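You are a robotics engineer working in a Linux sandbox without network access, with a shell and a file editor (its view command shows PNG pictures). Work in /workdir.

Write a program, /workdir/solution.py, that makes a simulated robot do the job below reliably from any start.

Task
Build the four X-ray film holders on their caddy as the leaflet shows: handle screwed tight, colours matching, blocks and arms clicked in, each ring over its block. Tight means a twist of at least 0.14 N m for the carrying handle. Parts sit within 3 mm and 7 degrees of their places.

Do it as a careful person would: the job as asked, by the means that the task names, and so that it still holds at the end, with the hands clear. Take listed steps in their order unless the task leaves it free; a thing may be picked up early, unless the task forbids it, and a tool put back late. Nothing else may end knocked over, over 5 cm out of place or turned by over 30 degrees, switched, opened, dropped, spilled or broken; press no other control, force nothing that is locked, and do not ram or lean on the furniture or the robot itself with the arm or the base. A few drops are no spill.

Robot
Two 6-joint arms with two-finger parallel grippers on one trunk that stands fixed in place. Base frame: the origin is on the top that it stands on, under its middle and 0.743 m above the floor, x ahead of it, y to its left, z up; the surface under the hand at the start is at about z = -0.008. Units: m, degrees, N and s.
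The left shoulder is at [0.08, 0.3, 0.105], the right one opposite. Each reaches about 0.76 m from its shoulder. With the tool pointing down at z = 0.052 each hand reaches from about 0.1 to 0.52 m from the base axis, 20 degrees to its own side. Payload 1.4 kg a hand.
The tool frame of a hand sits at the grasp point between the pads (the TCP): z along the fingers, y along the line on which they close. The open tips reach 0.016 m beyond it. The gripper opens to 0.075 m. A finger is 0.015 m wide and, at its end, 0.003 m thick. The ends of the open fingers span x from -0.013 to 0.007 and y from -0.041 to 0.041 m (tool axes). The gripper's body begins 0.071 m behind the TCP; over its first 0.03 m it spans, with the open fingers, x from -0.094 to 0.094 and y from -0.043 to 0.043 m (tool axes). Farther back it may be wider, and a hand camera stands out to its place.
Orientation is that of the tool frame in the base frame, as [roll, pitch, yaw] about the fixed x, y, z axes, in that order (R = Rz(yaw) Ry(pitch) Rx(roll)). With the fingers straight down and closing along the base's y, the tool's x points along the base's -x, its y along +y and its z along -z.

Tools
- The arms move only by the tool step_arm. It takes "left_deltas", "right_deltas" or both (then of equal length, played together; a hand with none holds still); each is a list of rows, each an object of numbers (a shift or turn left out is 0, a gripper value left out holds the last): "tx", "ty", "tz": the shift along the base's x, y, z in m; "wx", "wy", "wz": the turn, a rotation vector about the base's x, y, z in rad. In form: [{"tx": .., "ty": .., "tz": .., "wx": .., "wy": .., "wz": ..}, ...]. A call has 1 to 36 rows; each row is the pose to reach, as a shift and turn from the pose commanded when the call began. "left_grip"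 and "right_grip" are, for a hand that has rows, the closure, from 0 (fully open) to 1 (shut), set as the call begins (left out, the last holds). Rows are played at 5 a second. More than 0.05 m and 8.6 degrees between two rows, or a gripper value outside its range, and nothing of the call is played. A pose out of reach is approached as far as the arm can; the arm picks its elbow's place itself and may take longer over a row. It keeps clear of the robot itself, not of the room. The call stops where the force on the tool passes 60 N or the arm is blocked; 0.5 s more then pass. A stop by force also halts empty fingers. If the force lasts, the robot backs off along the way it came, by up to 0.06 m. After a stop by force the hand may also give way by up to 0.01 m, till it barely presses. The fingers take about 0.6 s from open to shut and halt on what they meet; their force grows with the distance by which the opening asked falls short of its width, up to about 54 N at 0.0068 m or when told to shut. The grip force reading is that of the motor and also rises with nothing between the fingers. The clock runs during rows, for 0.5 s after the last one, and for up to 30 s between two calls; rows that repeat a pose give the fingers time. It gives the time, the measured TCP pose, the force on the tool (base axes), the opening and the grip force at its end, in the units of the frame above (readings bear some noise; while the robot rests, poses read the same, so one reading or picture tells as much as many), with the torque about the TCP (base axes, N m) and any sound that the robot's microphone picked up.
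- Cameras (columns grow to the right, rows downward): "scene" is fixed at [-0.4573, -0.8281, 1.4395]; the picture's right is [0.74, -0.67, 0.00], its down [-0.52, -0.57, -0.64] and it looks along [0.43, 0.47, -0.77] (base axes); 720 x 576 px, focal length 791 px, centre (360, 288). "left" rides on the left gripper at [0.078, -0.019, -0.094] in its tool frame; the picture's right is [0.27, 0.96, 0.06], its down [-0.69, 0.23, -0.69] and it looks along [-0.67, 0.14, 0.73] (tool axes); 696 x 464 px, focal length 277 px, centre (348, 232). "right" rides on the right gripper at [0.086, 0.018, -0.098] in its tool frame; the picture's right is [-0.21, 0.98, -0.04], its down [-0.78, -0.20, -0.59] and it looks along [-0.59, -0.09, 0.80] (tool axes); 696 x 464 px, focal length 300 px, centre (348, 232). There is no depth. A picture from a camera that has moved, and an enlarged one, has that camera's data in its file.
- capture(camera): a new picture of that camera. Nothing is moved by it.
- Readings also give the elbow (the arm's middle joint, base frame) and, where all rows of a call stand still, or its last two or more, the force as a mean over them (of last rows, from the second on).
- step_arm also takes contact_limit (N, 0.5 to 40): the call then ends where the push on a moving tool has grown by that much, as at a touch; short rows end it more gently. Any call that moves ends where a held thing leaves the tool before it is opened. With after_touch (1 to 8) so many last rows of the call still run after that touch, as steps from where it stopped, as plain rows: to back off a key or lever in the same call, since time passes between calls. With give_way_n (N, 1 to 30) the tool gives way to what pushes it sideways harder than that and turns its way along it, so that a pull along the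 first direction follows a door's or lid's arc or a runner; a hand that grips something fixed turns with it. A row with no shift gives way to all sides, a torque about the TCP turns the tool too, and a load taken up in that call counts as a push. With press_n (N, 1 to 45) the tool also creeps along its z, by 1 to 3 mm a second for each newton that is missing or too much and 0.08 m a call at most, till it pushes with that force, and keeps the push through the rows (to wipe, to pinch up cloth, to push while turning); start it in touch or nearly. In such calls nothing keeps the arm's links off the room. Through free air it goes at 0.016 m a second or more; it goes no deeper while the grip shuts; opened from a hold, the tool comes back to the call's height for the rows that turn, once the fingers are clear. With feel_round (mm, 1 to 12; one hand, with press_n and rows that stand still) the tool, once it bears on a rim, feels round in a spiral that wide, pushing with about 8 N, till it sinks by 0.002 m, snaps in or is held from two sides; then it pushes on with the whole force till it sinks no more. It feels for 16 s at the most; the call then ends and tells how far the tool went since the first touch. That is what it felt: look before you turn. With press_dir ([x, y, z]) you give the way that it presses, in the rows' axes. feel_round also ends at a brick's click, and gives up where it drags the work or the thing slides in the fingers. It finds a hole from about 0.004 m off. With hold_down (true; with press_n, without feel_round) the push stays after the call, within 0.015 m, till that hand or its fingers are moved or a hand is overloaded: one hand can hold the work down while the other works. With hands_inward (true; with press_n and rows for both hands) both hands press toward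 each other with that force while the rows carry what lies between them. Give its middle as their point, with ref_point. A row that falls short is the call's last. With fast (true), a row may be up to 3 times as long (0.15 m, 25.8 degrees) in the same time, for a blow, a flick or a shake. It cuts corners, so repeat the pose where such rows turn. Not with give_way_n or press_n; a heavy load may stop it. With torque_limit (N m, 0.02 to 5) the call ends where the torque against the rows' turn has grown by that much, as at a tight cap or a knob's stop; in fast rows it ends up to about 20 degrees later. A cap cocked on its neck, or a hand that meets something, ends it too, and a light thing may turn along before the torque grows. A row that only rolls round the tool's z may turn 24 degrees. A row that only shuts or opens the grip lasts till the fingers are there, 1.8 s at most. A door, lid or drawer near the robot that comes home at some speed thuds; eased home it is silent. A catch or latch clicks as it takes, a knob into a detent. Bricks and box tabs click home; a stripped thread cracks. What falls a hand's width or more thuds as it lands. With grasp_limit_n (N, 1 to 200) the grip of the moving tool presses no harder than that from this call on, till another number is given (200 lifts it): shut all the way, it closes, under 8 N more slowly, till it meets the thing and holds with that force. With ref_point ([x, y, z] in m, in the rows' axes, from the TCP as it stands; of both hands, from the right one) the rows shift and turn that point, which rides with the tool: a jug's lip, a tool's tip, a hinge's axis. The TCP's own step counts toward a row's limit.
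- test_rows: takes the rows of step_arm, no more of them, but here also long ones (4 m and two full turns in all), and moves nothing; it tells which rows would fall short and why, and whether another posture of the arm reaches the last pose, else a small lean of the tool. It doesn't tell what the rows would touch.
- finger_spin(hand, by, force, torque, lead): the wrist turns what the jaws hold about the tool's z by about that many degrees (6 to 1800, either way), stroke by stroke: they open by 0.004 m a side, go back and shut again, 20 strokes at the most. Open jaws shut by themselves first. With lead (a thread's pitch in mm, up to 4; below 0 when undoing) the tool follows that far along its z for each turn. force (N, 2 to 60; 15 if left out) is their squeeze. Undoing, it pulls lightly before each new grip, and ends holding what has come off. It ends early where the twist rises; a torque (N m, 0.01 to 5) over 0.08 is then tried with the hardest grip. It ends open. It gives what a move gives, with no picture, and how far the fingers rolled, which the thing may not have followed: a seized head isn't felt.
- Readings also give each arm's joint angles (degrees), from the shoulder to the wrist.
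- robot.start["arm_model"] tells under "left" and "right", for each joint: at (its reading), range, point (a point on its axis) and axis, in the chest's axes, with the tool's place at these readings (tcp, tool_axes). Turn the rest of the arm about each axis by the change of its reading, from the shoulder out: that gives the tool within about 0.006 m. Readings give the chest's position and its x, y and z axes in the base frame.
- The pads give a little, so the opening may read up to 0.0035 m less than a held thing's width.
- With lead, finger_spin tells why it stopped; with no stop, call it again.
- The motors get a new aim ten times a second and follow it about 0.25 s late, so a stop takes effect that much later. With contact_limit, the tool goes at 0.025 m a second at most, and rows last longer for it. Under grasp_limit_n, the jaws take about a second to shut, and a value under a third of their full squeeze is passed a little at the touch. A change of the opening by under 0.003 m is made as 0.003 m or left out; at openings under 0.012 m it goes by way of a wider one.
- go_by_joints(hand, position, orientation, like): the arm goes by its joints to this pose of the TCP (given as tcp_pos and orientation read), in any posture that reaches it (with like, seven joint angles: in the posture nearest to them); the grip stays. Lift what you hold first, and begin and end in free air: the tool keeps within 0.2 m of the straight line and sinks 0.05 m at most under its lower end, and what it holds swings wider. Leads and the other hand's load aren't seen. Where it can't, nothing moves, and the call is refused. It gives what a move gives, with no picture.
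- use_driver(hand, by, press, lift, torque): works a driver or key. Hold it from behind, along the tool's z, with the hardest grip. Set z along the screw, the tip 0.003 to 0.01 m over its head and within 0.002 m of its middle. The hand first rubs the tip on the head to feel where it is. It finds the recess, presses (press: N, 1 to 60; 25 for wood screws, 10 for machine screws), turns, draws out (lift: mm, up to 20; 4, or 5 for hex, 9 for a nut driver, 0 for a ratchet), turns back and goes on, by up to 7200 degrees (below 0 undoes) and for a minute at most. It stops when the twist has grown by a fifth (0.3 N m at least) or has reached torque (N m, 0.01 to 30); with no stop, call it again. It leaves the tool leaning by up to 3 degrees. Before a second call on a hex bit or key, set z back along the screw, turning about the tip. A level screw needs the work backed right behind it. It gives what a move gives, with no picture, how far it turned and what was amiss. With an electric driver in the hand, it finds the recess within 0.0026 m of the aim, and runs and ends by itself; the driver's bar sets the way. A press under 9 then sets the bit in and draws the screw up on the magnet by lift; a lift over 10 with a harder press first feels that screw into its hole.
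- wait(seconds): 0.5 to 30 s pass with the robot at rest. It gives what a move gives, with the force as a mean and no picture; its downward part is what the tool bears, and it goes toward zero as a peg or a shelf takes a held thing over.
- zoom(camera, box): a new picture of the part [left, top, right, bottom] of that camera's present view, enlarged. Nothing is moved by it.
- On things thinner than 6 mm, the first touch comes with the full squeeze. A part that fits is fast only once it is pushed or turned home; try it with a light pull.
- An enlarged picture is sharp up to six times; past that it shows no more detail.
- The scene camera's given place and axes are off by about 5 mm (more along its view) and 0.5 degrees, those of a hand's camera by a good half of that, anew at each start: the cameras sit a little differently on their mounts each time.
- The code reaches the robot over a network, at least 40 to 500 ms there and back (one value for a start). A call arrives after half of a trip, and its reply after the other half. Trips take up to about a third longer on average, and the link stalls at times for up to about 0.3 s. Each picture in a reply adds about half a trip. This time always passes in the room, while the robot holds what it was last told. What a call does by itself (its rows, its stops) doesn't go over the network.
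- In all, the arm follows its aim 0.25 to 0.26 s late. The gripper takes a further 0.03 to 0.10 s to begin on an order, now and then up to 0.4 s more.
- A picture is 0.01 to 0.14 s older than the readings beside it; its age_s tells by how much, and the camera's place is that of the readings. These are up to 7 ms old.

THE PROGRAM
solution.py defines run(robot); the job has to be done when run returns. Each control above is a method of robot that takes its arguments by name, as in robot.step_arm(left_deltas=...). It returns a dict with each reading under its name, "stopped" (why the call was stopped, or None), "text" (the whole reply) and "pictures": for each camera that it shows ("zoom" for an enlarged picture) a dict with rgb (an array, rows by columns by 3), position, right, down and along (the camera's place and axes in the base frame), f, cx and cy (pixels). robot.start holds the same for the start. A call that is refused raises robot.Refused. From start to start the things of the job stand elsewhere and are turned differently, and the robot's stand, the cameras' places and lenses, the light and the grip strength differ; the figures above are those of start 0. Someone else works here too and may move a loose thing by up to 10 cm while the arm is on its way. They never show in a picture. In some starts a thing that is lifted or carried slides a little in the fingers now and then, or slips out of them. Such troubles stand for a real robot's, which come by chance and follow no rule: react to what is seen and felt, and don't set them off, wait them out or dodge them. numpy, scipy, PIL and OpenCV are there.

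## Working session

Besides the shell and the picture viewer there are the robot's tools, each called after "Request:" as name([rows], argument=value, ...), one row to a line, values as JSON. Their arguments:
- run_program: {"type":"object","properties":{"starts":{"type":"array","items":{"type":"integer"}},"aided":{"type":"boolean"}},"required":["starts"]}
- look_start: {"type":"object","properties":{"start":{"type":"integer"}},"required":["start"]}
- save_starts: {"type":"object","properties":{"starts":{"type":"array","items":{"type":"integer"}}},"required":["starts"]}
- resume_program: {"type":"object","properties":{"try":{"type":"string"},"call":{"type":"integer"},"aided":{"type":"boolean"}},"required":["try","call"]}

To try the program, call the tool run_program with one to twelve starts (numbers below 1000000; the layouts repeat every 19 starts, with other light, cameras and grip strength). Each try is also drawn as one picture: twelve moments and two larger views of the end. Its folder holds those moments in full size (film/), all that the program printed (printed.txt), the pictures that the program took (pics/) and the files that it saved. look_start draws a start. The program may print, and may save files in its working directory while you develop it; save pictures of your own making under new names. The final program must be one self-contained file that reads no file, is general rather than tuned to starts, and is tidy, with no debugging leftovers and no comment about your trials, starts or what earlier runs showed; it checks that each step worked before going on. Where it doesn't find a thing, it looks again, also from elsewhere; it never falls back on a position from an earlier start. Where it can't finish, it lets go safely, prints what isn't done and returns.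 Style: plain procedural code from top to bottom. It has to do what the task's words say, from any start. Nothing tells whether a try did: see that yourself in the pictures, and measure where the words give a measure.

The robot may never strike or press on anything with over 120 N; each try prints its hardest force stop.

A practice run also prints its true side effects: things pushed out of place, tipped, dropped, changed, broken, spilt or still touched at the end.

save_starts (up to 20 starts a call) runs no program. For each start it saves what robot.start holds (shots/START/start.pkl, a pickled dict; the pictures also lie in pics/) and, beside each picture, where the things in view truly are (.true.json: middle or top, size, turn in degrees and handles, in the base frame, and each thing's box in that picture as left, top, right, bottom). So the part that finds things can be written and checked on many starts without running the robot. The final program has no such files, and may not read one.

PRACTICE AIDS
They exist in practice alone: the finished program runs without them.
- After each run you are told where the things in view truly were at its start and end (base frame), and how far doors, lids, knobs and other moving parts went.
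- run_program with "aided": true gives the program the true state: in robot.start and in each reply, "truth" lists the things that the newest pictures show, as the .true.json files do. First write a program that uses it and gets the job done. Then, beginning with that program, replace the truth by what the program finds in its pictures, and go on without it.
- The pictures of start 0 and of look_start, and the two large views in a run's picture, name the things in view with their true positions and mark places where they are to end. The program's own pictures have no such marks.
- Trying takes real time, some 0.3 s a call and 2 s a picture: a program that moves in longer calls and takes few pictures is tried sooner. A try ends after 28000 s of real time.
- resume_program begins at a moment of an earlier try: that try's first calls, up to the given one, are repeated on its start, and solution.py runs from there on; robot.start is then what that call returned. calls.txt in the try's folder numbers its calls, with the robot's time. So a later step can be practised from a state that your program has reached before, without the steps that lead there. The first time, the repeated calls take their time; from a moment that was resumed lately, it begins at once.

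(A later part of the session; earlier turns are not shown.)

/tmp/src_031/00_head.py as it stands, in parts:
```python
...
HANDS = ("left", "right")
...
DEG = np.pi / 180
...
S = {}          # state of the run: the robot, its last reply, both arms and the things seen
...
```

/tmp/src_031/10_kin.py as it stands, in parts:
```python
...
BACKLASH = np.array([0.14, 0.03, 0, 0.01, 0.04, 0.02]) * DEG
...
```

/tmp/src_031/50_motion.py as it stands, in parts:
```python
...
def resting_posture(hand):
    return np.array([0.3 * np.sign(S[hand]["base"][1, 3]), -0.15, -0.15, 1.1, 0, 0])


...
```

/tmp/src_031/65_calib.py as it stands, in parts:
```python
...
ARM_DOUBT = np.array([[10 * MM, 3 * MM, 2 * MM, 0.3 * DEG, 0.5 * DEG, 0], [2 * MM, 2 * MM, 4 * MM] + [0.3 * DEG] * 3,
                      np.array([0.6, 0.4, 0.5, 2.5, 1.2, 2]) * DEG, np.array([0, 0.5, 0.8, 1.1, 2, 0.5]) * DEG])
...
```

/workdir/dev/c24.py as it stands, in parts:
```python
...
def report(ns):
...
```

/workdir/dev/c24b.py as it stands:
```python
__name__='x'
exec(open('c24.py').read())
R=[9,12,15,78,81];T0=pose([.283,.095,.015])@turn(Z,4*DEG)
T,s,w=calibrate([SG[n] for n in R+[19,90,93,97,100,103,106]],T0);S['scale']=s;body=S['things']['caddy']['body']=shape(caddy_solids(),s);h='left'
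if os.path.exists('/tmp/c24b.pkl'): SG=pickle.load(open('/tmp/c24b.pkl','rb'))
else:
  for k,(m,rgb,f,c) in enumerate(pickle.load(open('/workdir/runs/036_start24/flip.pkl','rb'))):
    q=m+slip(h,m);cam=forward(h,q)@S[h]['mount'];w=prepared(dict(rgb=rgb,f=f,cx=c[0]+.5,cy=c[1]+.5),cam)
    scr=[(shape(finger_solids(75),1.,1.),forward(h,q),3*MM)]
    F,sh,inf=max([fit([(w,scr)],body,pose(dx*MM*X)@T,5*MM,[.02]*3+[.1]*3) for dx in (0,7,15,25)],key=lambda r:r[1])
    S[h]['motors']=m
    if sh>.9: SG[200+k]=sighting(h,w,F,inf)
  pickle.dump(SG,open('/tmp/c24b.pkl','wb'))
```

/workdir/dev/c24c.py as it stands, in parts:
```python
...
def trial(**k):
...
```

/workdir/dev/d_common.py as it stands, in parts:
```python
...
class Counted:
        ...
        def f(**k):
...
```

```bash
cd /workdir/dev && cat >> c24c.py <<'EOF'
FL=[f[0] for f in pickle.load(open('/workdir/runs/036_start24/flip.pkl','rb'))]
for n,s_ in SG.items():
    hist=[resting_posture('left')]+FL[:n-199] if n>=200 else [r[3] for r in rec if r[0]<n and r[1]==s_['hand']];hd=np.zeros(6)
    for a,b in zip(hist,hist[1:]): hd=np.clip(hd+(b-a)/(.5*DEG),-1,1)
    s_['motors']=s_['motors']-BACKLASH*hd
EOF
python3 - <<'EOF'
exec(open('/workdir/dev/c24c.py').read())
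V.update(cap=.15,o=np.inf,kind='damp',w=1,l=.02)
ARM_DOUBT[0,0]=.02
for l in (.015,.02,.03,.04,.05): trial(l=l)
V['l']=.02
for c in (.12,.14,.16,.175): trial(cap=c)
V['cap']=.15
L,arms=SETS[24];S.update({h:dict(arms[h]) for h in HANDS});report(list(SG))
EOF
```

```text
{'l': 0.015} 24: 369/246 [-2. -0.  1.] | 0: 162/312 [ 4.  1. -2.] | 3: 189/312 [-5. 11. -4.] | 8: 250/312 [-7. -2. -0.] | 14: 202/312 [-0. -2. -0.]
{'l': 0.02} 24: 376/246 [-2. -0.  1.] | 0: 163/312 [ 5.  0. -2.] | 3: 139/312 [ 5. -1. -1.] | 8: 250/312 [-6. -3. -1.] | 14: 201/312 [-1. -3. -0.]
{'l': 0.03} 24: 434/246 [-1.  0.  1.] | 0: 165/312 [ 7. -1. -2.] | 3: 139/312 [ 5. -1. -1.] | 8: 250/312 [-6. -3. -1.] | 14: 200/312 [-4. -3. -1.]
{'l': 0.04} 24: 592/246 [1. 1. 1.] | 0: 167/312 [ 8. -3. -2.] | 3: 139/312 [ 5. -1. -1.] | 8: 250/312 [-7. -4. -1.] | 14: 199/312 [-6. -3. -0.]
{'l': 0.05} 24: 896/246 [2. 1. 2.] | 0: 168/312 [ 9. -4. -2.] | 3: 138/312 [ 5. -1. -1.] | 8: 250/312 [-7. -4. -1.] | 14: 199/312 [-7. -3. -0.]
{'cap': 0.12} 24: 447/246 [-5. -1.  1.] | 0: 163/312 [ 5.  0. -2.] | 3: 139/312 [ 5. -1. -1.] | 8: 250/312 [-6. -3. -1.] | 14: 204/312 [ 6. -6.  0.]
{'cap': 0.14} 24: 389/246 [-3. -1.  1.] | 0: 163/312 [ 5.  0. -2.] | 3: 139/312 [ 5. -1. -1.] | 8: 250/312 [-6. -3. -1.] | 14: 201/312 [-1. -3. -0.]
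{'cap': 0.16} 24: 372/246 [-1. -0.  1.] | 0: 163/312 [ 5.  0. -2.] | 3: 139/312 [ 5. -1. -1.] | 8: 250/312 [-6. -3. -1.] | 14: 201/312 [-1. -3. -0.]
{'cap': 0.175} 24: 382/246 [1. 0. 1.] | 0: 163/312 [ 5.  0. -2.] | 3: 139/312 [ 5. -1. -1.] | 8: 250/312 [-6. -3. -1.] | 14: 201/312 [-1. -3. -0.]
[9, 12, 15, 19, 22, 26, 78, 81, 85, 90, 93, 97, 100, 103, 106, 109, 200, 201, 202, 203, 204, 205, 206, 207, 208, 209, 210, 211, 212, 213, 214, 215, 216, 217, 218, 219, 220, 221, 222, 223, 224] [288.2   94.69  13.98] 0.9901770894809175 4.283210423880479
left [ 1.4 -0.  -2.3 -1.4 -0.2  0.   0.  -0.1  0.4  0.  -1.2 -0.1  1.2 -0.9  0.4  2.8 -1.6  0.1 -0.  -0.6  0.4 -0.8  0.7  0.1]
right [-0.8 -1.   1.9  0.8 -0.1  0.   0.9  0.1 -0.5 -0.9 -0.7 -0.1 -0.4 -0.1  0.  -1.5  1.4  0.7 -0.  -0.2  0.4  0.4 -0.1  0. ]
left fingers [ 0.   0.4 -0.  -0.  -0.1 -0. ]
19 [ -3. -14.  11.  83. -11.  -2.] [ 0.8  0.2 -1.   0.7 -0.9 -1.9] [ 0.3  0.  -0.5  0.  -0.2 -0.1]
22 [-118.  -39.   39.   79.   43.  103.] [-2.  -0.5  2.8 -1.4 -1.9  2. ] [-0.8 -0.1  1.6 -0.2 -0.2  0.2]
26 [ -74.  -52.   38.   59.   34. -111.] [-1.2  1.5 -2.5  2.  -1.7 -0.7] [-0.5  0.5 -0.9  0.3 -0.3  0. ]
85 [  26.  -53.   68.   50.  -46. -111.] [ 4.3  0.3  2.6  0.8 -3.6 -2.8] [ 1.6  0.   1.   0.2 -0.5 -0.2]
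90 [-40. -48.  62.  24. -11. 105.] [-1.4 -1.9 -0.8 -0.3  1.5 -0.1] [-0.5 -0.7 -0.4 -0.1  0.2 -0. ]
93 [-78.  34.  -6.  81.  38.  28.] [0.6 0.6 0.8 0.6 1.4 0.3] [0.2 0.2 0.3 0.1 0.3 0.1]
97 [ -55.   25.  -11.   85.   31. -103.] [ 0.4  0.3  0.4  0.2 -0.3 -1. ] [ 0.1  0.1  0.1  0.  -0.  -0.1]
100 [ -11.   -2.   22.   84.  -32. -113.] [-1.8  1.2  0.8  0.8 -0.4  0.1] [-0.6  0.4  0.3  0.1 -0.1 -0. ]
103 [-60. -25.  37.  39.  12. -11.] [ 0.4  0.2 -1.5 -1.3  1.3  1. ] [ 0.1  0.1 -0.6 -0.1  0.1  0. ]
106 [-35.  15.   1.  74. -21. 111.] [-0.2  2.2 -2.   0.9  2.9  0.7] [-0.1  0.8 -0.7  0.1  0.3  0. ]
109 [-30.  44. -50.  79. -39. -22.] [ 1.9  2.3  1.3 -0.2 -3.   1.4] [ 0.8  1.   2.4  0.2  0.1 -0.1]
200 [ -2. -14.  11.  83. -11.  -2.] [-1.7 -1.1 -1.6  0.7  0.3 -0.6] [-0.8 -0.1 -0.6  0.2 -0.  -0.1]
201 [ -73.  -52.   37.   60.   33. -110.] [-0.8  0.6 -2.3  1.2 -0.5 -0.1] [-0.5  0.2 -0.9  0.3 -0.2  0.1]
202 [ -4. -15.  12.  83. -10.  -2.] [-1.   0.8 -2.1  0.6 -0.2 -0.8] [-0.5  0.6 -0.5  0.1 -0.1 -0.1]
203 [-60. -10.   0.  76.  24. -30.] [ 1.3  0.4  1.9  0.5 -0.2  0.6] [0.7 0.  0.5 0.1 0.1 0.1]
204 [-60. -17.   7.  75.  25. -30.] [ 1.9  1.5  2.8  0.4 -0.1  2.2] [ 1.2  0.4  0.7 -0.   0.1  0.4]
205 [-60. -25.  15.  73.  25. -30.] [ 1.4  1.8  0.4 -0.2  0.6  2.6] [ 0.8  0.6 -0.2 -0.2  0.1  0.3]
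206 [-60. -34.  22.  72.  25. -30.] [ 0.4  0.3  1.2 -1.2 -0.5  1.3] [ 0.2  0.   0.5 -0.2 -0.1  0.1]
207 [-60. -42.  30.  72.  25. -30.] [ 0.6 -0.3  2.7 -1.3 -0.9  1. ] [ 0.4 -0.3  1.  -0.3 -0.3  0.1]
208 [-60. -49.  37.  70.  25. -30.] [ 0.9  1.6 -2.7  0.8 -0.4 -0. ] [ 0.7  0.4 -1.4  0.1 -0.1  0.1]
209 [-60. -42.  31.  71.  25. -30.] [ 0.   1.  -2.7  1.  -0.1 -0.2] [ 0.   0.5 -1.1  0.2 -0.   0. ]
210 [-60. -34.  24.  71.  25. -30.] [-1.1 -2.6  0.6 -1.2 -0.7  0.3] [-0.7 -0.9  0.3 -0.2 -0.1 -0. ]
211 [-60. -27.  16.  72.  24. -29.] [-1.  -3.2  0.1 -1.3  0.6  0.4] [-0.6 -1.2  0.  -0.2  0.1 -0. ]
212 [-59. -18.   8.  73.  24. -29.] [-1.1 -2.  -0.4 -1.   0.6  0.1] [-0.7 -0.7  0.2 -0.   0.2  0. ]
213 [-60. -11.   1.  74.  25. -29.] [-1.2 -1.  -0.4 -0.8  0.7  0.4] [-0.7 -0.4  0.4 -0.   0.2  0.1]
214 [-30.  -5.   1.  70.   1.  -0.] [ 1.7  0.5  0.4  0.1  0.5 -0.5] [ 0.8  0.1 -0.3 -0.2  0.2 -0.2]
215 [-30. -13.   8.  71.   0.  -0.] [ 0.5  0.3  0.4 -0.1 -0.2 -0.1] [ 0.2  0.1  0.2 -0.  -0.  -0. ]
216 [-30. -22.  18.  71.   1.  -1.] [ 1.1  1.  -0.4  0.2 -0.1  0.6] [ 0.5  0.3 -0.3  0.  -0.   0.1]
217 [-30. -32.  27.  70.   0.  -0.] [ 1.   0.2  0.8  0.1  0.1 -0.2] [ 0.6 -0.2  0.  -0.1 -0.1 -0. ]
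218 [-30. -40.  35.  71.   0.   0.] [ 0.1 -1.5 -0.2  0.1  0.  -0.1] [ 0.1 -0.9 -0.5 -0.1 -0.1 -0.1]
219 [-30. -47.  42.  71.   0.  -0.] [ 0.6 -0.5  0.2  0.2 -0.  -0.1] [ 0.6 -0.7 -0.3 -0.1 -0.1 -0.1]
220 [-30. -39.  34.  70.  -0.   1.] [-0.3 -2.1 -0.3  0.5 -0.1 -0.5] [-0.2 -1.  -0.5 -0.  -0.1 -0.2]
221 [-30. -30.  25.  70.  -1.   1.] [ 0.4 -2.5  1.1  0.4  0.5 -0.8] [ 0.2 -1.5 -0.3 -0.1 -0.1 -0.2]
222 [-30. -21.  15.  70.  -0.   0.] [-0.4 -1.2 -0.2  0.2  0.3 -0.6] [-0.2 -0.5 -0.3  0.   0.  -0.1]
223 [-30. -13.   7.  71.  -1.   0.] [ 0.1 -1.   0.4 -0.1  0.2 -0.6] [ 0.  -0.5 -0.   0.   0.  -0.1]
224 [-30.  -3.  -3.  71.  -1.   1.] [-0.2 -0.7 -0.6 -0.4  1.5 -1.5] [-0.1 -0.3 -0.6 -0.2  0.4 -0.3]
right fingers [-0.4  0.6 -0.1 -0.1 -0.  -0.1]
9 [-2.  2.  5. 83. 53. -7.] [ 0.3 -0.9  0.   0.1 -0.4  0.3] [ 0.1 -0.4  0.2 -0.  -0.   0. ]
12 [ 80.  11.  -8.  67. -34. 109.] [-0.6 -0.6  0.2 -1.  -0.9  0.8] [-0.2 -0.2  0.2 -0.1 -0.1  0. ]
15 [  80.   31.  -30.   78.  -25. -104.] [ 0.2 -0.   0.1 -0.  -0.5  0.2] [ 0.1 -0.   0.  -0.  -0.1  0. ]
78 [ 36. -33.  68.  -3.  14. 108.] [ 0.3  1.6 -0.3  0.3  0.3  0.2] [ 0.1  0.6 -0.3  0.1 -0.   0. ]
81 [  80.  -20.   60.    0.  -30. -108.] [ 0.   0.4 -0.9  0.7  0.3 -1.6] [ 0.   0.2 -0.5  0.2  0.  -0.1]
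```

```bash
cd /workdir/dev && cp -r src /tmp/src_033 && grep -n 'offsets"\]\|slip(\|joint_room\|\["base"\]' src/*.py | cut -c1-170
```

```text
src/10_kin.py:24:    frames, T = [], S[hand]["base"]
src/10_kin.py:37:    T = inv(S[hand]["base"]) @ T
src/10_kin.py:55:def joint_room(hand, q):
src/10_kin.py:71:    return S[hand]["nominal base"] @ inv(S[hand]["base"]) @ forward(hand, motors)
src/10_kin.py:84:def slip(hand, q):
src/10_kin.py:89:    return S[hand]["offsets"] + S[hand]["give"] * levers - WEIGHT_PLAY * np.tanh(levers / 0.01)
src/40_room.py:71:    return q, joint_room(hand, q - S[hand]["offsets"])
src/40_room.py:117:            usable = np.flatnonzero(joint_room(hand, tips - S[hand]["offsets"]) > 0)[:30]
src/50_motion.py:16:        arm["q"] = arm["motors"] + slip(hand, arm["motors"]) - BACKLASH * arm["heading"]
src/50_motion.py:40:    path = np.r_[[arm["command"]], np.clip(path - slip(hand, path - slip(hand, path)), *arm["ends"])]
src/50_motion.py:66:    return S[hand]["command"] + slip(hand, S[hand]["command"])
src/50_motion.py:137:    return np.array([0.3 * np.sign(S[hand]["base"][1, 3]), -0.15, -0.15, 1.1, 0, 0])
src/60_look.py:88:    return min(HANDS, key=lambda hand: norm(point - S[hand]["base"][:3, 3]))
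src/65_calib.py:66:                found = forward(hand, motors + slip(hand, motors)) @ S[hand]["mount"] @ seen
src/70_find.py:278:        own = interest * (norm(spots - S[hand]["base"][:3, 3]) < norm(spots - S[OTHER[hand]]["base"][:3, 3]) + 0.15)
src/75_start.py:16:        add_thing(hand + " foot", foot, pose(S[hand]["base"][:3, 3] * [1, 1, 0]))
src/75_start.py:78:    q = seen["motors"] + slip(hand, seen["motors"])
src/85_touch.py:24:    fits = joint_room(hand, goal + steps - S[hand]["offsets"]) > 0
```

```bash
cd /workdir/dev && ls && diff -r src /tmp/src_033 && echo same && cat src/10_kin.py
```

```text
bench2.py
bench3.py
bench_find.py
bench_plan.py
bench_syn.py
bview.py
c24.py
c24b.py
c24c.py
cal.pkl
cal1.py
cal2.py
cal3.py
chk
d_cal.py
d_common.py
d_drop.py
d_flip.py
d_full.py
d_probe.py
d_stock.py
d_sweep.py
d_tail.py
d_x.py
dims1.py
dims2.py
dims3.py
dims4.py
dims5.py
dims6.py
dv.py
fin
kin.py
lag.py
lg
mk
mkbench.py
mont.py
mv0.py
noway.py
pic
rec
rp.py
sb
show
src
stats.py
sub.py
t1.py
t2.py
t3.py
t4.py
t5.py
t6.py
why.py
why2.py
wide.py
same
# ---------------------------------------------------------------- kinematics

SHOULDER_OUT, UPPER_ARM, FOREARM, WRIST_LINK = 0.02, 0.264, (0.245, 0, 0.06), 0.074
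WRIST_IN_TOOL = np.array([-0.044, 0, -0.1663])
HAND_MIDDLE = np.array([-0.04, 0, -0.11])
LINKS = [pose(p) for p in ((0, 0, 0), (SHOULDER_OUT, 0, 0), (0, 0, UPPER_ARM), FOREARM,
                           (WRIST_LINK, 0, 0), (0, 0, 0))]
AXES = (Z, Y, Y, Y, Z, X)
FLANGE = turn(Y, 90 * DEG) @ pose(-WRIST_IN_TOOL)
WEIGHT_PLAY = np.array([0, 0, 0, 0.1, 0.17, 0]) * DEG
BACKLASH = np.array([0.14, 0.03, 0, 0.01, 0.04, 0.02]) * DEG
USED_JOINTS = [0, 1, 3, 4, 5, 6]


def angles_of(hand, degrees):
    """Joint readings as right-handed angles about AXES."""
    s = -1 if hand == "left" else 1
    used = np.asarray(degrees, float)[..., USED_JOINTS]
    return (used - [0, 0, 90, 0, 90, 0]) * [s, 1, 1, 1, -s, s] * DEG


def link_frames(hand, q):
    """The frames of the six links and of the tool."""
    frames, T = [], S[hand]["base"]
    for i in range(6):
        T = T @ LINKS[i] @ turn(AXES[i], q[..., i])
        frames.append(T)
    return frames + [T @ FLANGE]


def forward(hand, q):
    return link_frames(hand, q)[-1]


def inverse(hand, T):
    """Elbow-up joint angles for tool poses; NaN where the arm is too short."""
    T = inv(S[hand]["base"]) @ T
    w = place(T, WRIST_IN_TOOL)
    q1 = np.arctan2(w[..., 1], w[..., 0])
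    R = (turn(Z, -q1) @ T @ inv(FLANGE))[..., :3, :3]
    pitch = np.arctan2(-R[..., 2, 0], R[..., 0, 0])
    pitch = np.where(pitch < -2, pitch + 2 * np.pi, pitch)
    q5 = np.arcsin(np.clip(R[..., 1, 0], -1, 1))
    q6 = np.arctan2(-R[..., 1, 2], R[..., 1, 1])
    r = np.hypot(w[..., 0], w[..., 1]) - SHOULDER_OUT - WRIST_LINK * np.cos(pitch)
    z = w[..., 2] + WRIST_LINK * np.sin(pitch)
    fore, kink = norm(FOREARM), np.arctan2(FOREARM[0], FOREARM[2])
    cosine = (r * r + z * z - UPPER_ARM ** 2 - fore ** 2) / (2 * UPPER_ARM * fore)
    bend = np.arccos(np.where(np.abs(cosine) < 1, cosine, np.nan))
    q2 = np.arctan2(r, z) - np.arctan2(fore * np.sin(bend), UPPER_ARM + fore * np.cos(bend))
    q3 = bend - kink
    return np.stack([q1, q2, q3, pitch - q2 - q3, q5, q6], -1)


def joint_room(hand, q):
    """How far the joints are from their ends; negative where a posture can't be taken."""
    low, high = S[hand]["limits"]
    return np.nan_to_num(np.minimum(q - low, high - q).min(-1), nan=-1.0)


def jacobian(hand, q):
    frames = link_frames(hand, q)
    tcp = frames[-1][..., :3, 3]
    axes = [F[..., :3, :3] @ a for F, a in zip(frames, AXES)]
    return np.stack([np.concatenate([np.cross(a, tcp - F[..., :3, 3]), a], -1)
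                     for F, a in zip(frames, axes)], -1)


def pose_as_read(hand, motors):
    """The tool's pose as the robot itself reckons it."""
    return S[hand]["nominal base"] @ inv(S[hand]["base"]) @ forward(hand, motors)


def read_joints(hand, reply):
    """The motors' angles, sharpened with the finer reading of the tool's position."""
    q = angles_of(hand, reply[hand + "_joint angles"])
    R = Rotation.from_euler("xyz", reply[hand + "_orientation"], degrees=True).as_matrix()
    weight = np.repeat([0.1 * DEG / (0.1 * MM), 1], 3)
    A = jacobian(hand, q) * weight[:, None]
    b = offset(pose(reply[hand + "_tcp_pos"], R), pose_as_read(hand, q)) * weight
    return q + np.linalg.solve(A.T @ A + np.eye(6), A.T @ b)


def slip(hand, q):
    """How far the joints differ from their motors: by fixed offsets, and by give and play under the arm's weight."""
    frames = link_frames(hand, q)
    middle = place(frames[-1], HAND_MIDDLE)
    levers = np.stack([np.cross(F[..., :3, :3] @ a, middle - F[..., :3, 3])[..., 2] for F, a in zip(frames, AXES)], -1)
    return S[hand]["offsets"] + S[hand]["give"] * levers - WEIGHT_PLAY * np.tanh(levers / 0.01)
```

```bash
cd /workdir/dev && cat src/65_calib.py src/75_start.py
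```

```text
# ---------------------------------------------------------------- calibration

# Rows: nudge of the arm's foot, nudge of the camera, joint offsets, joint give per metre of lever.
ARM_USUAL = np.array([[0, 0, -MM, 0, -0.85 * DEG, 0], [0] * 6, [0, 0, 0.5 * DEG, 0, 0, 0],
                      np.array([0, -1.6, 0.2, -3, -3, 0]) * DEG])
ARM_DOUBT = np.array([[10 * MM, 3 * MM, 2 * MM, 0.3 * DEG, 0.5 * DEG, 0], [2 * MM, 2 * MM, 4 * MM] + [0.3 * DEG] * 3,
                      np.array([0.6, 0.4, 0.5, 2.5, 1.2, 2]) * DEG, np.array([0, 0.5, 0.8, 1.1, 2, 0.5]) * DEG])
USUAL_SCALE, SCALE_DOUBT = 0.97, 0.04


def whitening(information, shift, swing):
    """The matrix that turns a pose's error into independent errors of size one."""
    spread = np.linalg.inv(information + np.eye(6)) + np.diag(np.repeat([shift, swing], 3) ** 2)
    return np.linalg.inv(np.linalg.cholesky(spread))


def set_arm_errors(hand, values):
    foot, camera, offsets, give = ARM_USUAL + ARM_DOUBT * values.reshape(4, 6)
    arm = S[hand]
    arm.update(base=nudged(arm["nominal base"], foot), mount=nudged(arm["nominal mount"], camera),
               offsets=offsets, give=give)


def set_up_arm(hand, start):
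    """Reads the arm's build, and finds its fingers in the first picture."""
    model, shot = start["arm_model"][hand], start["pictures"][hand]
    foot = pose(np.add(start["chest position"], [*model["point"][0][:2], model["point"][1][2]]))
    limits = np.sort(angles_of(hand, np.array(model["range"]).T), 0)
    useful = np.array([[-125, -180, -62, -180, -75, -180], [125, 180, 180, 180, 75, 180]]) * DEG
    S[hand] = {"nominal base": foot, "base": foot, "limits": np.clip(limits, *useful), "held": None,
               "ends": limits + [[0.3 * DEG], [-0.3 * DEG]], "heading": np.zeros(6), "adrift": True}
    motors = read_joints(hand, start)
    picture = prepared(shot, inv(pose_as_read(hand, motors)) @ camera_pose(shot))
    fingers = shape(finger_solids(start[hand + "_opening"] / MM), 1.0)
    fits = [fit([(picture, [])], fingers, pose(shift * MM), 5 * MM, [3 * MM] * 3 + [0.003] * 3, pose())
            for shift in np.array([(0, 0, 0), (3, 0, 3), (-3, 0, -3), (0, 4, 0), (0, -4, 0)])]
    T, share, information = max(fits, key=lambda found: found[1])
    S[hand].update({"nominal mount": picture["camera"], "command": motors,
                    "lens": {key: picture[key] for key in ("f", "centre", "size")},
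                    "fingers seen": (inv(picture["camera"]) @ T, whitening(information * (share > 0.85), 0.4 * MM, 0.1))})
    set_arm_errors(hand, np.zeros(24))


def sighting(hand, picture, T, information):
    arm = S[hand]
    return dict(hand=hand, motors=arm["motors"] - BACKLASH * arm["heading"], scale=S["scale"],
                seen=inv(picture["camera"]) @ T, weights=whitening(information, 0.35 * MM, 0.07 * DEG))


def calibrate(sightings, caddy):
    """Sets both arms' errors so that all sightings agree. Returns the caddy's pose, the kit's scale and the worst misfit."""
    def caddy_and_scale(values):
        return nudged(caddy, np.r_[values[48:51], 0, 0, values[51]]), USUAL_SCALE + SCALE_DOUBT * values[52]

    def misfits(values):
        T, scale = caddy_and_scale(values)
        rows = [values]
        for hand, errors in zip(HANDS, values[:48].reshape(2, 24)):
            set_arm_errors(hand, errors)
            seen, weights = S[hand]["fingers seen"]
            rows.append(weights @ offset(S[hand]["mount"] @ seen, pose()))
            own = [s for s in sightings if s["hand"] == hand]
            if own:
                motors, seen, weights, scales = (np.array([s[k] for s in own]) for k in ("motors", "seen", "weights", "scale"))
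                seen[:, :3, 3] *= scale / scales[:, None]
                found = forward(hand, motors + slip(hand, motors)) @ S[hand]["mount"] @ seen
                rows.append(np.einsum("nij,nj->ni", weights, offset(found, T)).ravel())
        return np.concatenate(rows)

    values = least_squares(misfits, np.zeros(53), method="lm", xtol=1e-5).x
    worst = np.abs(misfits(values)).max()
    return (*caddy_and_scale(values), worst)


# ---------------------------------------------------------------- taking stock

AHEAD = np.array([0.32, 0, 0.015])       # the middle of what both arms reach


def keep_above(height):
    """Keeps the arms above a height for as long as it isn't known what stands on the table."""
    add_thing("unknown", bulk(((-2000, 2000), (-2000, 2000), (-300, 0))), None if height is None else pose(height * Z))


def set_up(robot):
    S.update(robot=robot, things={}, scale=USUAL_SCALE, clicked=False, tight=False)
    for hand in HANDS:
        set_up_arm(hand, robot.start)
        foot = bulk(((-47, 47), (-110, 110), (-20, 38)), ((-48, 48), (-48, 48), (0, 140)))
        add_thing(hand + " foot", foot, pose(S[hand]["base"][:3, 3] * [1, 1, 0]))
    read_arms(robot.start)
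    add_thing("mast", bulk(((-54, 54), (-54, 54), (-20, 65)), ((-200, 32), (-32, 32), (0, 700))), pose())
    add_thing("table", bulk(((-2000, 2000), (-2000, 2000), (-300, 0))), pose())
    add_thing("leaflet", bulk(((0, 200), (-290, 290), (-10, 315))), pose([0.46, 0.03, 0]) @ turn(Y, 30 * DEG))
    add_thing("caddy", shape(caddy_solids(), S["scale"]), None, lost=False)
    keep_above(0.145)
    for hand in HANDS:
        play(hand, paced(hand, [S[hand]["q"] - [0, 0.2, 0.1, 0, 0, 0]], 0.035))
    for hand in HANDS:
        park(hand)


def sight_caddy(hand, guess, span, views):
    """Finds the caddy in the hand's camera. Returns the sighting and the pose, or None."""
    body, wide = S["things"]["caddy"]["body"], photograph(hand)
    screens, doubt = screens_for(hand, ["caddy"]), [0.03] * 3 + [0.2] * 3
    T, share, _ = fit([(wide, screens)], body, search_caddy(wide, guess, span, 30 * DEG), 8 * MM, doubt)
    if share < 0.6:
        return None
    close = photograph(hand, place(T, body["points"]), 4 * MM)
    T, share, information = fit([(close, screens)], body, T, 3 * MM, doubt)
    if share < 0.8:
        return None
    seen = sighting(hand, close, T, information)
    views.append((wide, seen))
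    return seen, T


def calibrate_on_caddy(sightings, views, count, distances):
    """Adds sightings of the caddy from postures as different as can be, and calibrates the arms on them."""
    caddy = S["things"]["caddy"]
    for hand in sorted(HANDS, key=lambda h: -effort(S[h]["q"], resting_posture(h))):
        take_turn(hand)
        been = [s["motors"] for s in sightings if s["hand"] == hand]
        for attempt in range(count + 8):
            if sum(s["hand"] == hand for s in sightings) >= count:
                break
            sure = caddy["T"] is not None and attempt < count + 2
            guess = caddy["T"] if sure else pose(AHEAD + (0, 0.1, -0.1, 0.2, -0.2)[attempt % 5] * Y)
            q = viewpoints(hand, guess[:3, 3], distances if sure else (0.3, 0.38), (40, 90), 8000)
            novelty = np.min([effort(q, other) for other in been], 0) if been else 0
            if not go_to_first(hand, q[np.argsort(0.15 * effort(q, S[hand]["q"]) - novelty)]):
                continue
            been.append(S[hand]["q"])
            found = sight_caddy(hand, guess, 0.11 if sure else 0.2, views)
            if found:
                level = pose(found[1][:3, 3]) @ turn(Z, np.arctan2(found[1][1, 0], found[1][0, 0]))
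                sightings.append(found[0])
                caddy["T"], S["scale"], misfit = calibrate(sightings, level)
                if misfit > 8:
                    del sightings[:-1]
                    caddy["T"], S["scale"], _ = calibrate(sightings, level)
                caddy["body"] = shape(caddy_solids(), S["scale"])
                read_arms(S["reply"])
    if len(sightings) < 2 * count:
        raise Setback("the caddy was not seen well enough")


def recalled(wide, seen):
    """An earlier picture as a view, with its camera's place as it is known now."""
    hand = seen["hand"]
    q = seen["motors"] + slip(hand, seen["motors"])
    return dict(wide, camera=lens(hand, q)["camera"]), screens_for(hand, q=q)


def on_caddy(x, y, z):
    return S["things"]["caddy"]["T"] @ pose(np.array([x, y, z]) * S["scale"] * MM)


def lay_out_board(views):
    """Places the table, the board with its stands and the leaflet, going by the caddy."""
    scale = S["scale"]
    board = shape([("unseen", box((-150, 150), (-400, 400), (-BOARD_THICK, 0))),
                   ("unseen", np.r_[np.subtract(PIN_AT, BOARD_AT), 0] + square(0, 2.5, (0, 12)))], scale, 1.0)
    add_thing("board", board, on_caddy(*BOARD_AT, -CADDY_THICK))
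    S["things"]["table"]["T"] = on_caddy(0, 0, -CADDY_THICK - BOARD_THICK)
    for k, (x, y) in enumerate(STANDS_AT):
        T = on_caddy(x, y, STAND_HIGH - CADDY_THICK) @ turn(Z, np.sign(y) * 90 * DEG)
        add_thing("stand %d" % k, shape(stand_solids(), scale), T)
    sheet = shape([("white", box((0, 1), (-206, 206), (0, 298)))], 1.0)
    guess = on_caddy(*BOARD_AT, -CADDY_THICK) @ pose([0.162, 0, -0.003]) @ turn(Y, 30 * DEG)
    doubt = [0.01, 0.05, 0.001, 0.001, 0.01, 0.03]
    T, share, _ = max((fit(views, sheet, guess @ pose(y * Y), 0.02, doubt, guess) for y in (-0.03, 0, 0.03)), key=lambda f: f[1])
    half, front = (214, -3) if share > 0.6 else (255, -12)
    add_thing("leaflet", bulk(((front, 200), (-half, half), (-10, 310))), T if share > 0.6 else guess)


def make_parts():
    """Builds the parts' bodies at the kit's scale, keeping what is known of their places."""
    makers = {"block": block_solids, "arm": arm_solids, "ring": ring_solids}
    for name in ORDER:
        colour, _, kind = name.rpartition(" ")
        solids = makers[kind](colour) if colour else handle_solids()
        body = {**shape(solids, S["scale"]), "is ring": kind == "ring"}
        lying, sways = resting_turns(body) if colour else (turn(X, np.array([0, 89, 180]) * DEG), np.array([18, 3, 8]) * DEG)
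        leaning = turn(X, np.array([0, 75, 105, -75, -105] if kind == "arm" else []) * DEG)
        part = add_thing(name, body, S["things"].get(name, {}).get("T"), kind=kind, colour=colour, solids=solids,
                         lying=lying, sways=sways, turns=spun(np.r_[lying, leaning], 6), mounted=False, failures=[])
        part.update({"grasps": make_grasps(part), "not at": []})


def take_stock():
    """Calibrates the arms and finds the caddy, the board and all parts."""
    sightings, pictures = [], []
    calibrate_on_caddy(sightings, pictures, 3, (0.24, 0.36))
    views = [recalled(*picture) for picture in pictures]
    lay_out_board(views)
    make_parts()
    spots = table_spots(0.03)
    interest = np.exp(-norm((spots - S["things"]["board"]["T"][:3, 3]) / [0.3, 0.55, 1]) ** 4)
    for most in (4, 3, 4):
        for hand in sorted(HANDS, key=lambda h: -effort(S[h]["q"], resting_posture(h))):
            if S["things"]["handle"]["T"] is None:
                fine = table_spots(0.004)
                find_handle(views, fine[floor_under(fine) > S["things"]["table"]["T"][2, 3]], [pose()])
            if missing_parts():
                survey(hand, spots, interest, most, views)
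    keep_above(0.145 if S["things"]["handle"]["T"] is None else 0.05)
    calibrate_on_caddy(sightings, pictures, 5, (0.17, 0.3))
    lay_out_board([recalled(*picture) for picture in pictures] + views[6:])
    make_parts()
    keep_above(None)
```

```bash
cd /workdir/dev && cat c24c.py; echo ------; cat c24b.py; echo -----; cat c24.py
```

```text
exec(open('/workdir/dev/c24b.py').read())
_slip=slip;V=dict(kind='A',cap=.25,o=2)
def lim(d): return d*np.minimum(1,V['cap']/np.linalg.norm(d,V['o'],axis=-1,keepdims=True))
def lin(h,q,sh): return np.linalg.solve(jacobian(h,q),np.broadcast_to(np.r_[sh,0,0,0],q.shape)[...,None])[...,0]
def slip(h,m):
    sh=S[h]['shift']+1e-9;k=V['kind']
    if k=='A': return _slip(h,m)
    if k=='exact': d=lim(np.nan_to_num(inverse(h,pose(sh)@forward(h,m))-m,nan=0)+np.isnan(inverse(h,pose(sh)@forward(h,m))).any(-1,keepdims=True)*lin(h,m,sh))
    elif k=='read': d=lim(lin(h,m,sh))
    else:
        d=0*m
        for _ in range(5): d=lim(lin(h,m+d*{'e':1,'t':1,'mid':.5}[k]+(k=='t')*_slip(h,m+d),sh))
    return d+_slip(h,m+d)
_sae=set_arm_errors
def set_arm_errors(h,v):
    _sae(h,v);a=S[h];a['shift']=(a['base']-a['nominal base'])[:3,3]
    if V['kind']!='A': a['base']=pose(a['nominal base'][:3,3],a['base'][:3,:3])
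_s2=slip
def slip(h,m):
    sh=S[h]['shift']+1e-9;k=V['kind'];e=_slip(h,m)
    if k=='at_dq': return e+lim(lin(h,m+e,sh))
    if k=='read0': return e+lim(lin(h,m,sh))
    if k=='Acap':
        d=lin(h,m,sh);a=norm(lim(d))/norm(d);return inverse(h,pose(a[...,None]*sh)@forward(h,m+e))-m
    if k=='damp':
        J=jacobian(h,m)*np.repeat([1,V['w']],3)[:,None];Jt=np.swapaxes(J,-1,-2)
        return e+lim(np.linalg.solve(Jt@J+V['l']**2*np.eye(6),Jt@np.r_[sh,0,0,0][:,None])[...,0])
    if k=='totalcap': return lim(e+lin(h,m,sh))
    return _s2(h,m)
A=pickle.load(open('/workdir/dev/cal.pkl','rb'));SETS={24:(list(SG.values()),{h:dict(S[h]) for h in HANDS})}
for st in A:
    D=A[st];s0=pickle.load(open(f'/workdir/shots/{st}/start.pkl','rb'));S['scale']=D['s'];L=[]
    for h in HANDS: set_up_arm(h,s0)
    for e in D['LOG']:
        h=e['h'];S[h].update(motors=e['motors'],heading=np.sign(e['motors']-e['before']));L.append(sighting(h,dict(camera=e['cam']),e['T'],e['I']))
    SETS[st]=(L,{h:dict(S[h]) for h in HANDS})
def trial(**k):
    V.update(k);out=[]
    for st,(L,arms) in SETS.items():
        S.update({h:dict(arms[h]) for h in HANDS});T,s,w=calibrate(L,pose([.33,.05,.014]));c=truth(st)['holder caddy']
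        out.append('%d: %.0f/%d %s'%(st,(S['res']**2).sum(),6*len(L),((T[:3,3]-(c['centre'][:2]+[c['foot_top_z'][0]+.015*s]))*1000).round()))
        if k.get('v'):
            for h in HANDS:
                m=arms[h]['command'];print('  ',st,h,'shift',S[h]['shift']*1000,'tilt',offset(S[h]['base'],S[h]['nominal base'])[3:5]/DEG,'off',S[h]['offsets']/DEG,'give',S[h]['give']/DEG,'start err',offset(forward(h,m+slip(h,m)),pose_as_read(h,m))[:3]*1000)
    print(k,' | '.join(out),flush=True)
FL=[f[0] for f in pickle.load(open('/workdir/runs/036_start24/flip.pkl','rb'))]
for n,s_ in SG.items():
    hist=[resting_posture('left')]+FL[:n-199] if n>=200 else [r[3] for r in rec if r[0]<n and r[1]==s_['hand']];hd=np.zeros(6)
    for a,b in zip(hist,hist[1:]): hd=np.clip(hd+(b-a)/(.5*DEG),-1,1)
    s_['motors']=s_['motors']-BACKLASH*hd
------
__name__='x'
exec(open('c24.py').read())
R=[9,12,15,78,81];T0=pose([.283,.095,.015])@turn(Z,4*DEG)
T,s,w=calibrate([SG[n] for n in R+[19,90,93,97,100,103,106]],T0);S['scale']=s;body=S['things']['caddy']['body']=shape(caddy_solids(),s);h='left'
if os.path.exists('/tmp/c24b.pkl'): SG=pickle.load(open('/tmp/c24b.pkl','rb'))
else:
  for k,(m,rgb,f,c) in enumerate(pickle.load(open('/workdir/runs/036_start24/flip.pkl','rb'))):
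    q=m+slip(h,m);cam=forward(h,q)@S[h]['mount'];w=prepared(dict(rgb=rgb,f=f,cx=c[0]+.5,cy=c[1]+.5),cam)
    scr=[(shape(finger_solids(75),1.,1.),forward(h,q),3*MM)]
    F,sh,inf=max([fit([(w,scr)],body,pose(dx*MM*X)@T,5*MM,[.02]*3+[.1]*3) for dx in (0,7,15,25)],key=lambda r:r[1])
    S[h]['motors']=m
    if sh>.9: SG[200+k]=sighting(h,w,F,inf)
  pickle.dump(SG,open('/tmp/c24b.pkl','wb'))
-----
exec(open('/workdir/dev/dv.py').read())
d='/workdir/runs/034_start24'
start=pickle.load(open('/workdir/shots/24/start.pkl','rb'))
S.update(things={},scale=0.99,clicked=False)
for h in HANDS: set_up_arm(h,start)
read_arms(start)
add_thing("caddy", shape(caddy_solids(), S["scale"]), None, lost=False)
cams=pickle.load(open(d+'/cams.pkl','rb'));rec=pickle.load(open(d+'/rec.pkl','rb'))
fs=sorted((f for f in glob.glob(d+'/pics/*.png') if '/000_' not in f),key=lambda f:int(f.split('/')[-1].split('_')[0]))
P={n:(f,)+cams[n] for n,f in zip(sorted(cams)[-len(fs):],fs)}
if os.path.exists('/tmp/c24.pkl'): SG=pickle.load(open('/tmp/c24.pkl','rb'))
else:
    SG={};ims=[];T0=pose([.283,.095,.015])@turn(Z,4*DEG)
    for n in (9,12,15,19,22,26,78,81,85,90,93,97,100,103,106,109):
        f,h,q,cam,op=P[n][:5];p=load_png(f);p['camera']=cam;w=load_png(P[n-1][0]);w['camera']=cam
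        S[h]['q']=q;S[OTHER[h]]['q']=resting_posture(OTHER[h]);body=S['things']['caddy']['body']
        scr=[(shape(finger_solids(75),1.,1.),cam@inv(S[h]['mount']),3*MM)]
        T,sh,_=fit([(w,scr)],body,search_caddy(w,T0,.11,30*DEG),8*MM,[.03]*3+[.2]*3)
        T,sh,inf=fit([(p,scr)],body,T,3*MM,[.03]*3+[.2]*3)
        r=[r for r in rec if r[0]<n and r[1]==h][-1];S[h]['motors']=r[3];S[h]['heading']=np.zeros(6)
        SG[n]=sighting(h,p,T,inf);print(n,h,'%.2f'%sh,offset(T,T0)*np.repeat([1000,57.3],3))
        ims.append(label(draw(p,[(body,T)],scr),str(n)))
    mont(ims,4,sc=.55);pickle.dump(SG,open('/tmp/c24.pkl','wb'))
_ls=least_squares
def least_squares(f,*a,**k):
    r=_ls(f,*a,**k);S['res']=f(r.x);return r
def report(ns):
    sg=[SG[n] for n in ns];T,s,w=calibrate(sg,pose([.283,.095,.015])@turn(Z,4*DEG));print(ns,T[:3,3]*1000,s,w);r=S['res']
    for k in range(2): print(HANDS[k],r[24*k:24*k+24].round(1))
    i=53
    for h in HANDS:
        print(h,'fingers',r[i:i+6].round(1));i+=6
        for n in ns:
            if SG[n]['hand']==h:
                s_=SG[n];m=s_['motors'];seen=s_['seen'].copy();seen[:3,3]*=s/s_['scale']
                print(n,(m/DEG).round(),r[i:i+6].round(1),(offset(forward(h,m+slip(h,m))@S[h]['mount']@seen,T)*np.repeat([1000,57.3],3)).round(1));i+=6
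if __name__=='__main__':
    report([9,12,15,78,81,19,22,26,85,90,93,97,100,103,106])
```

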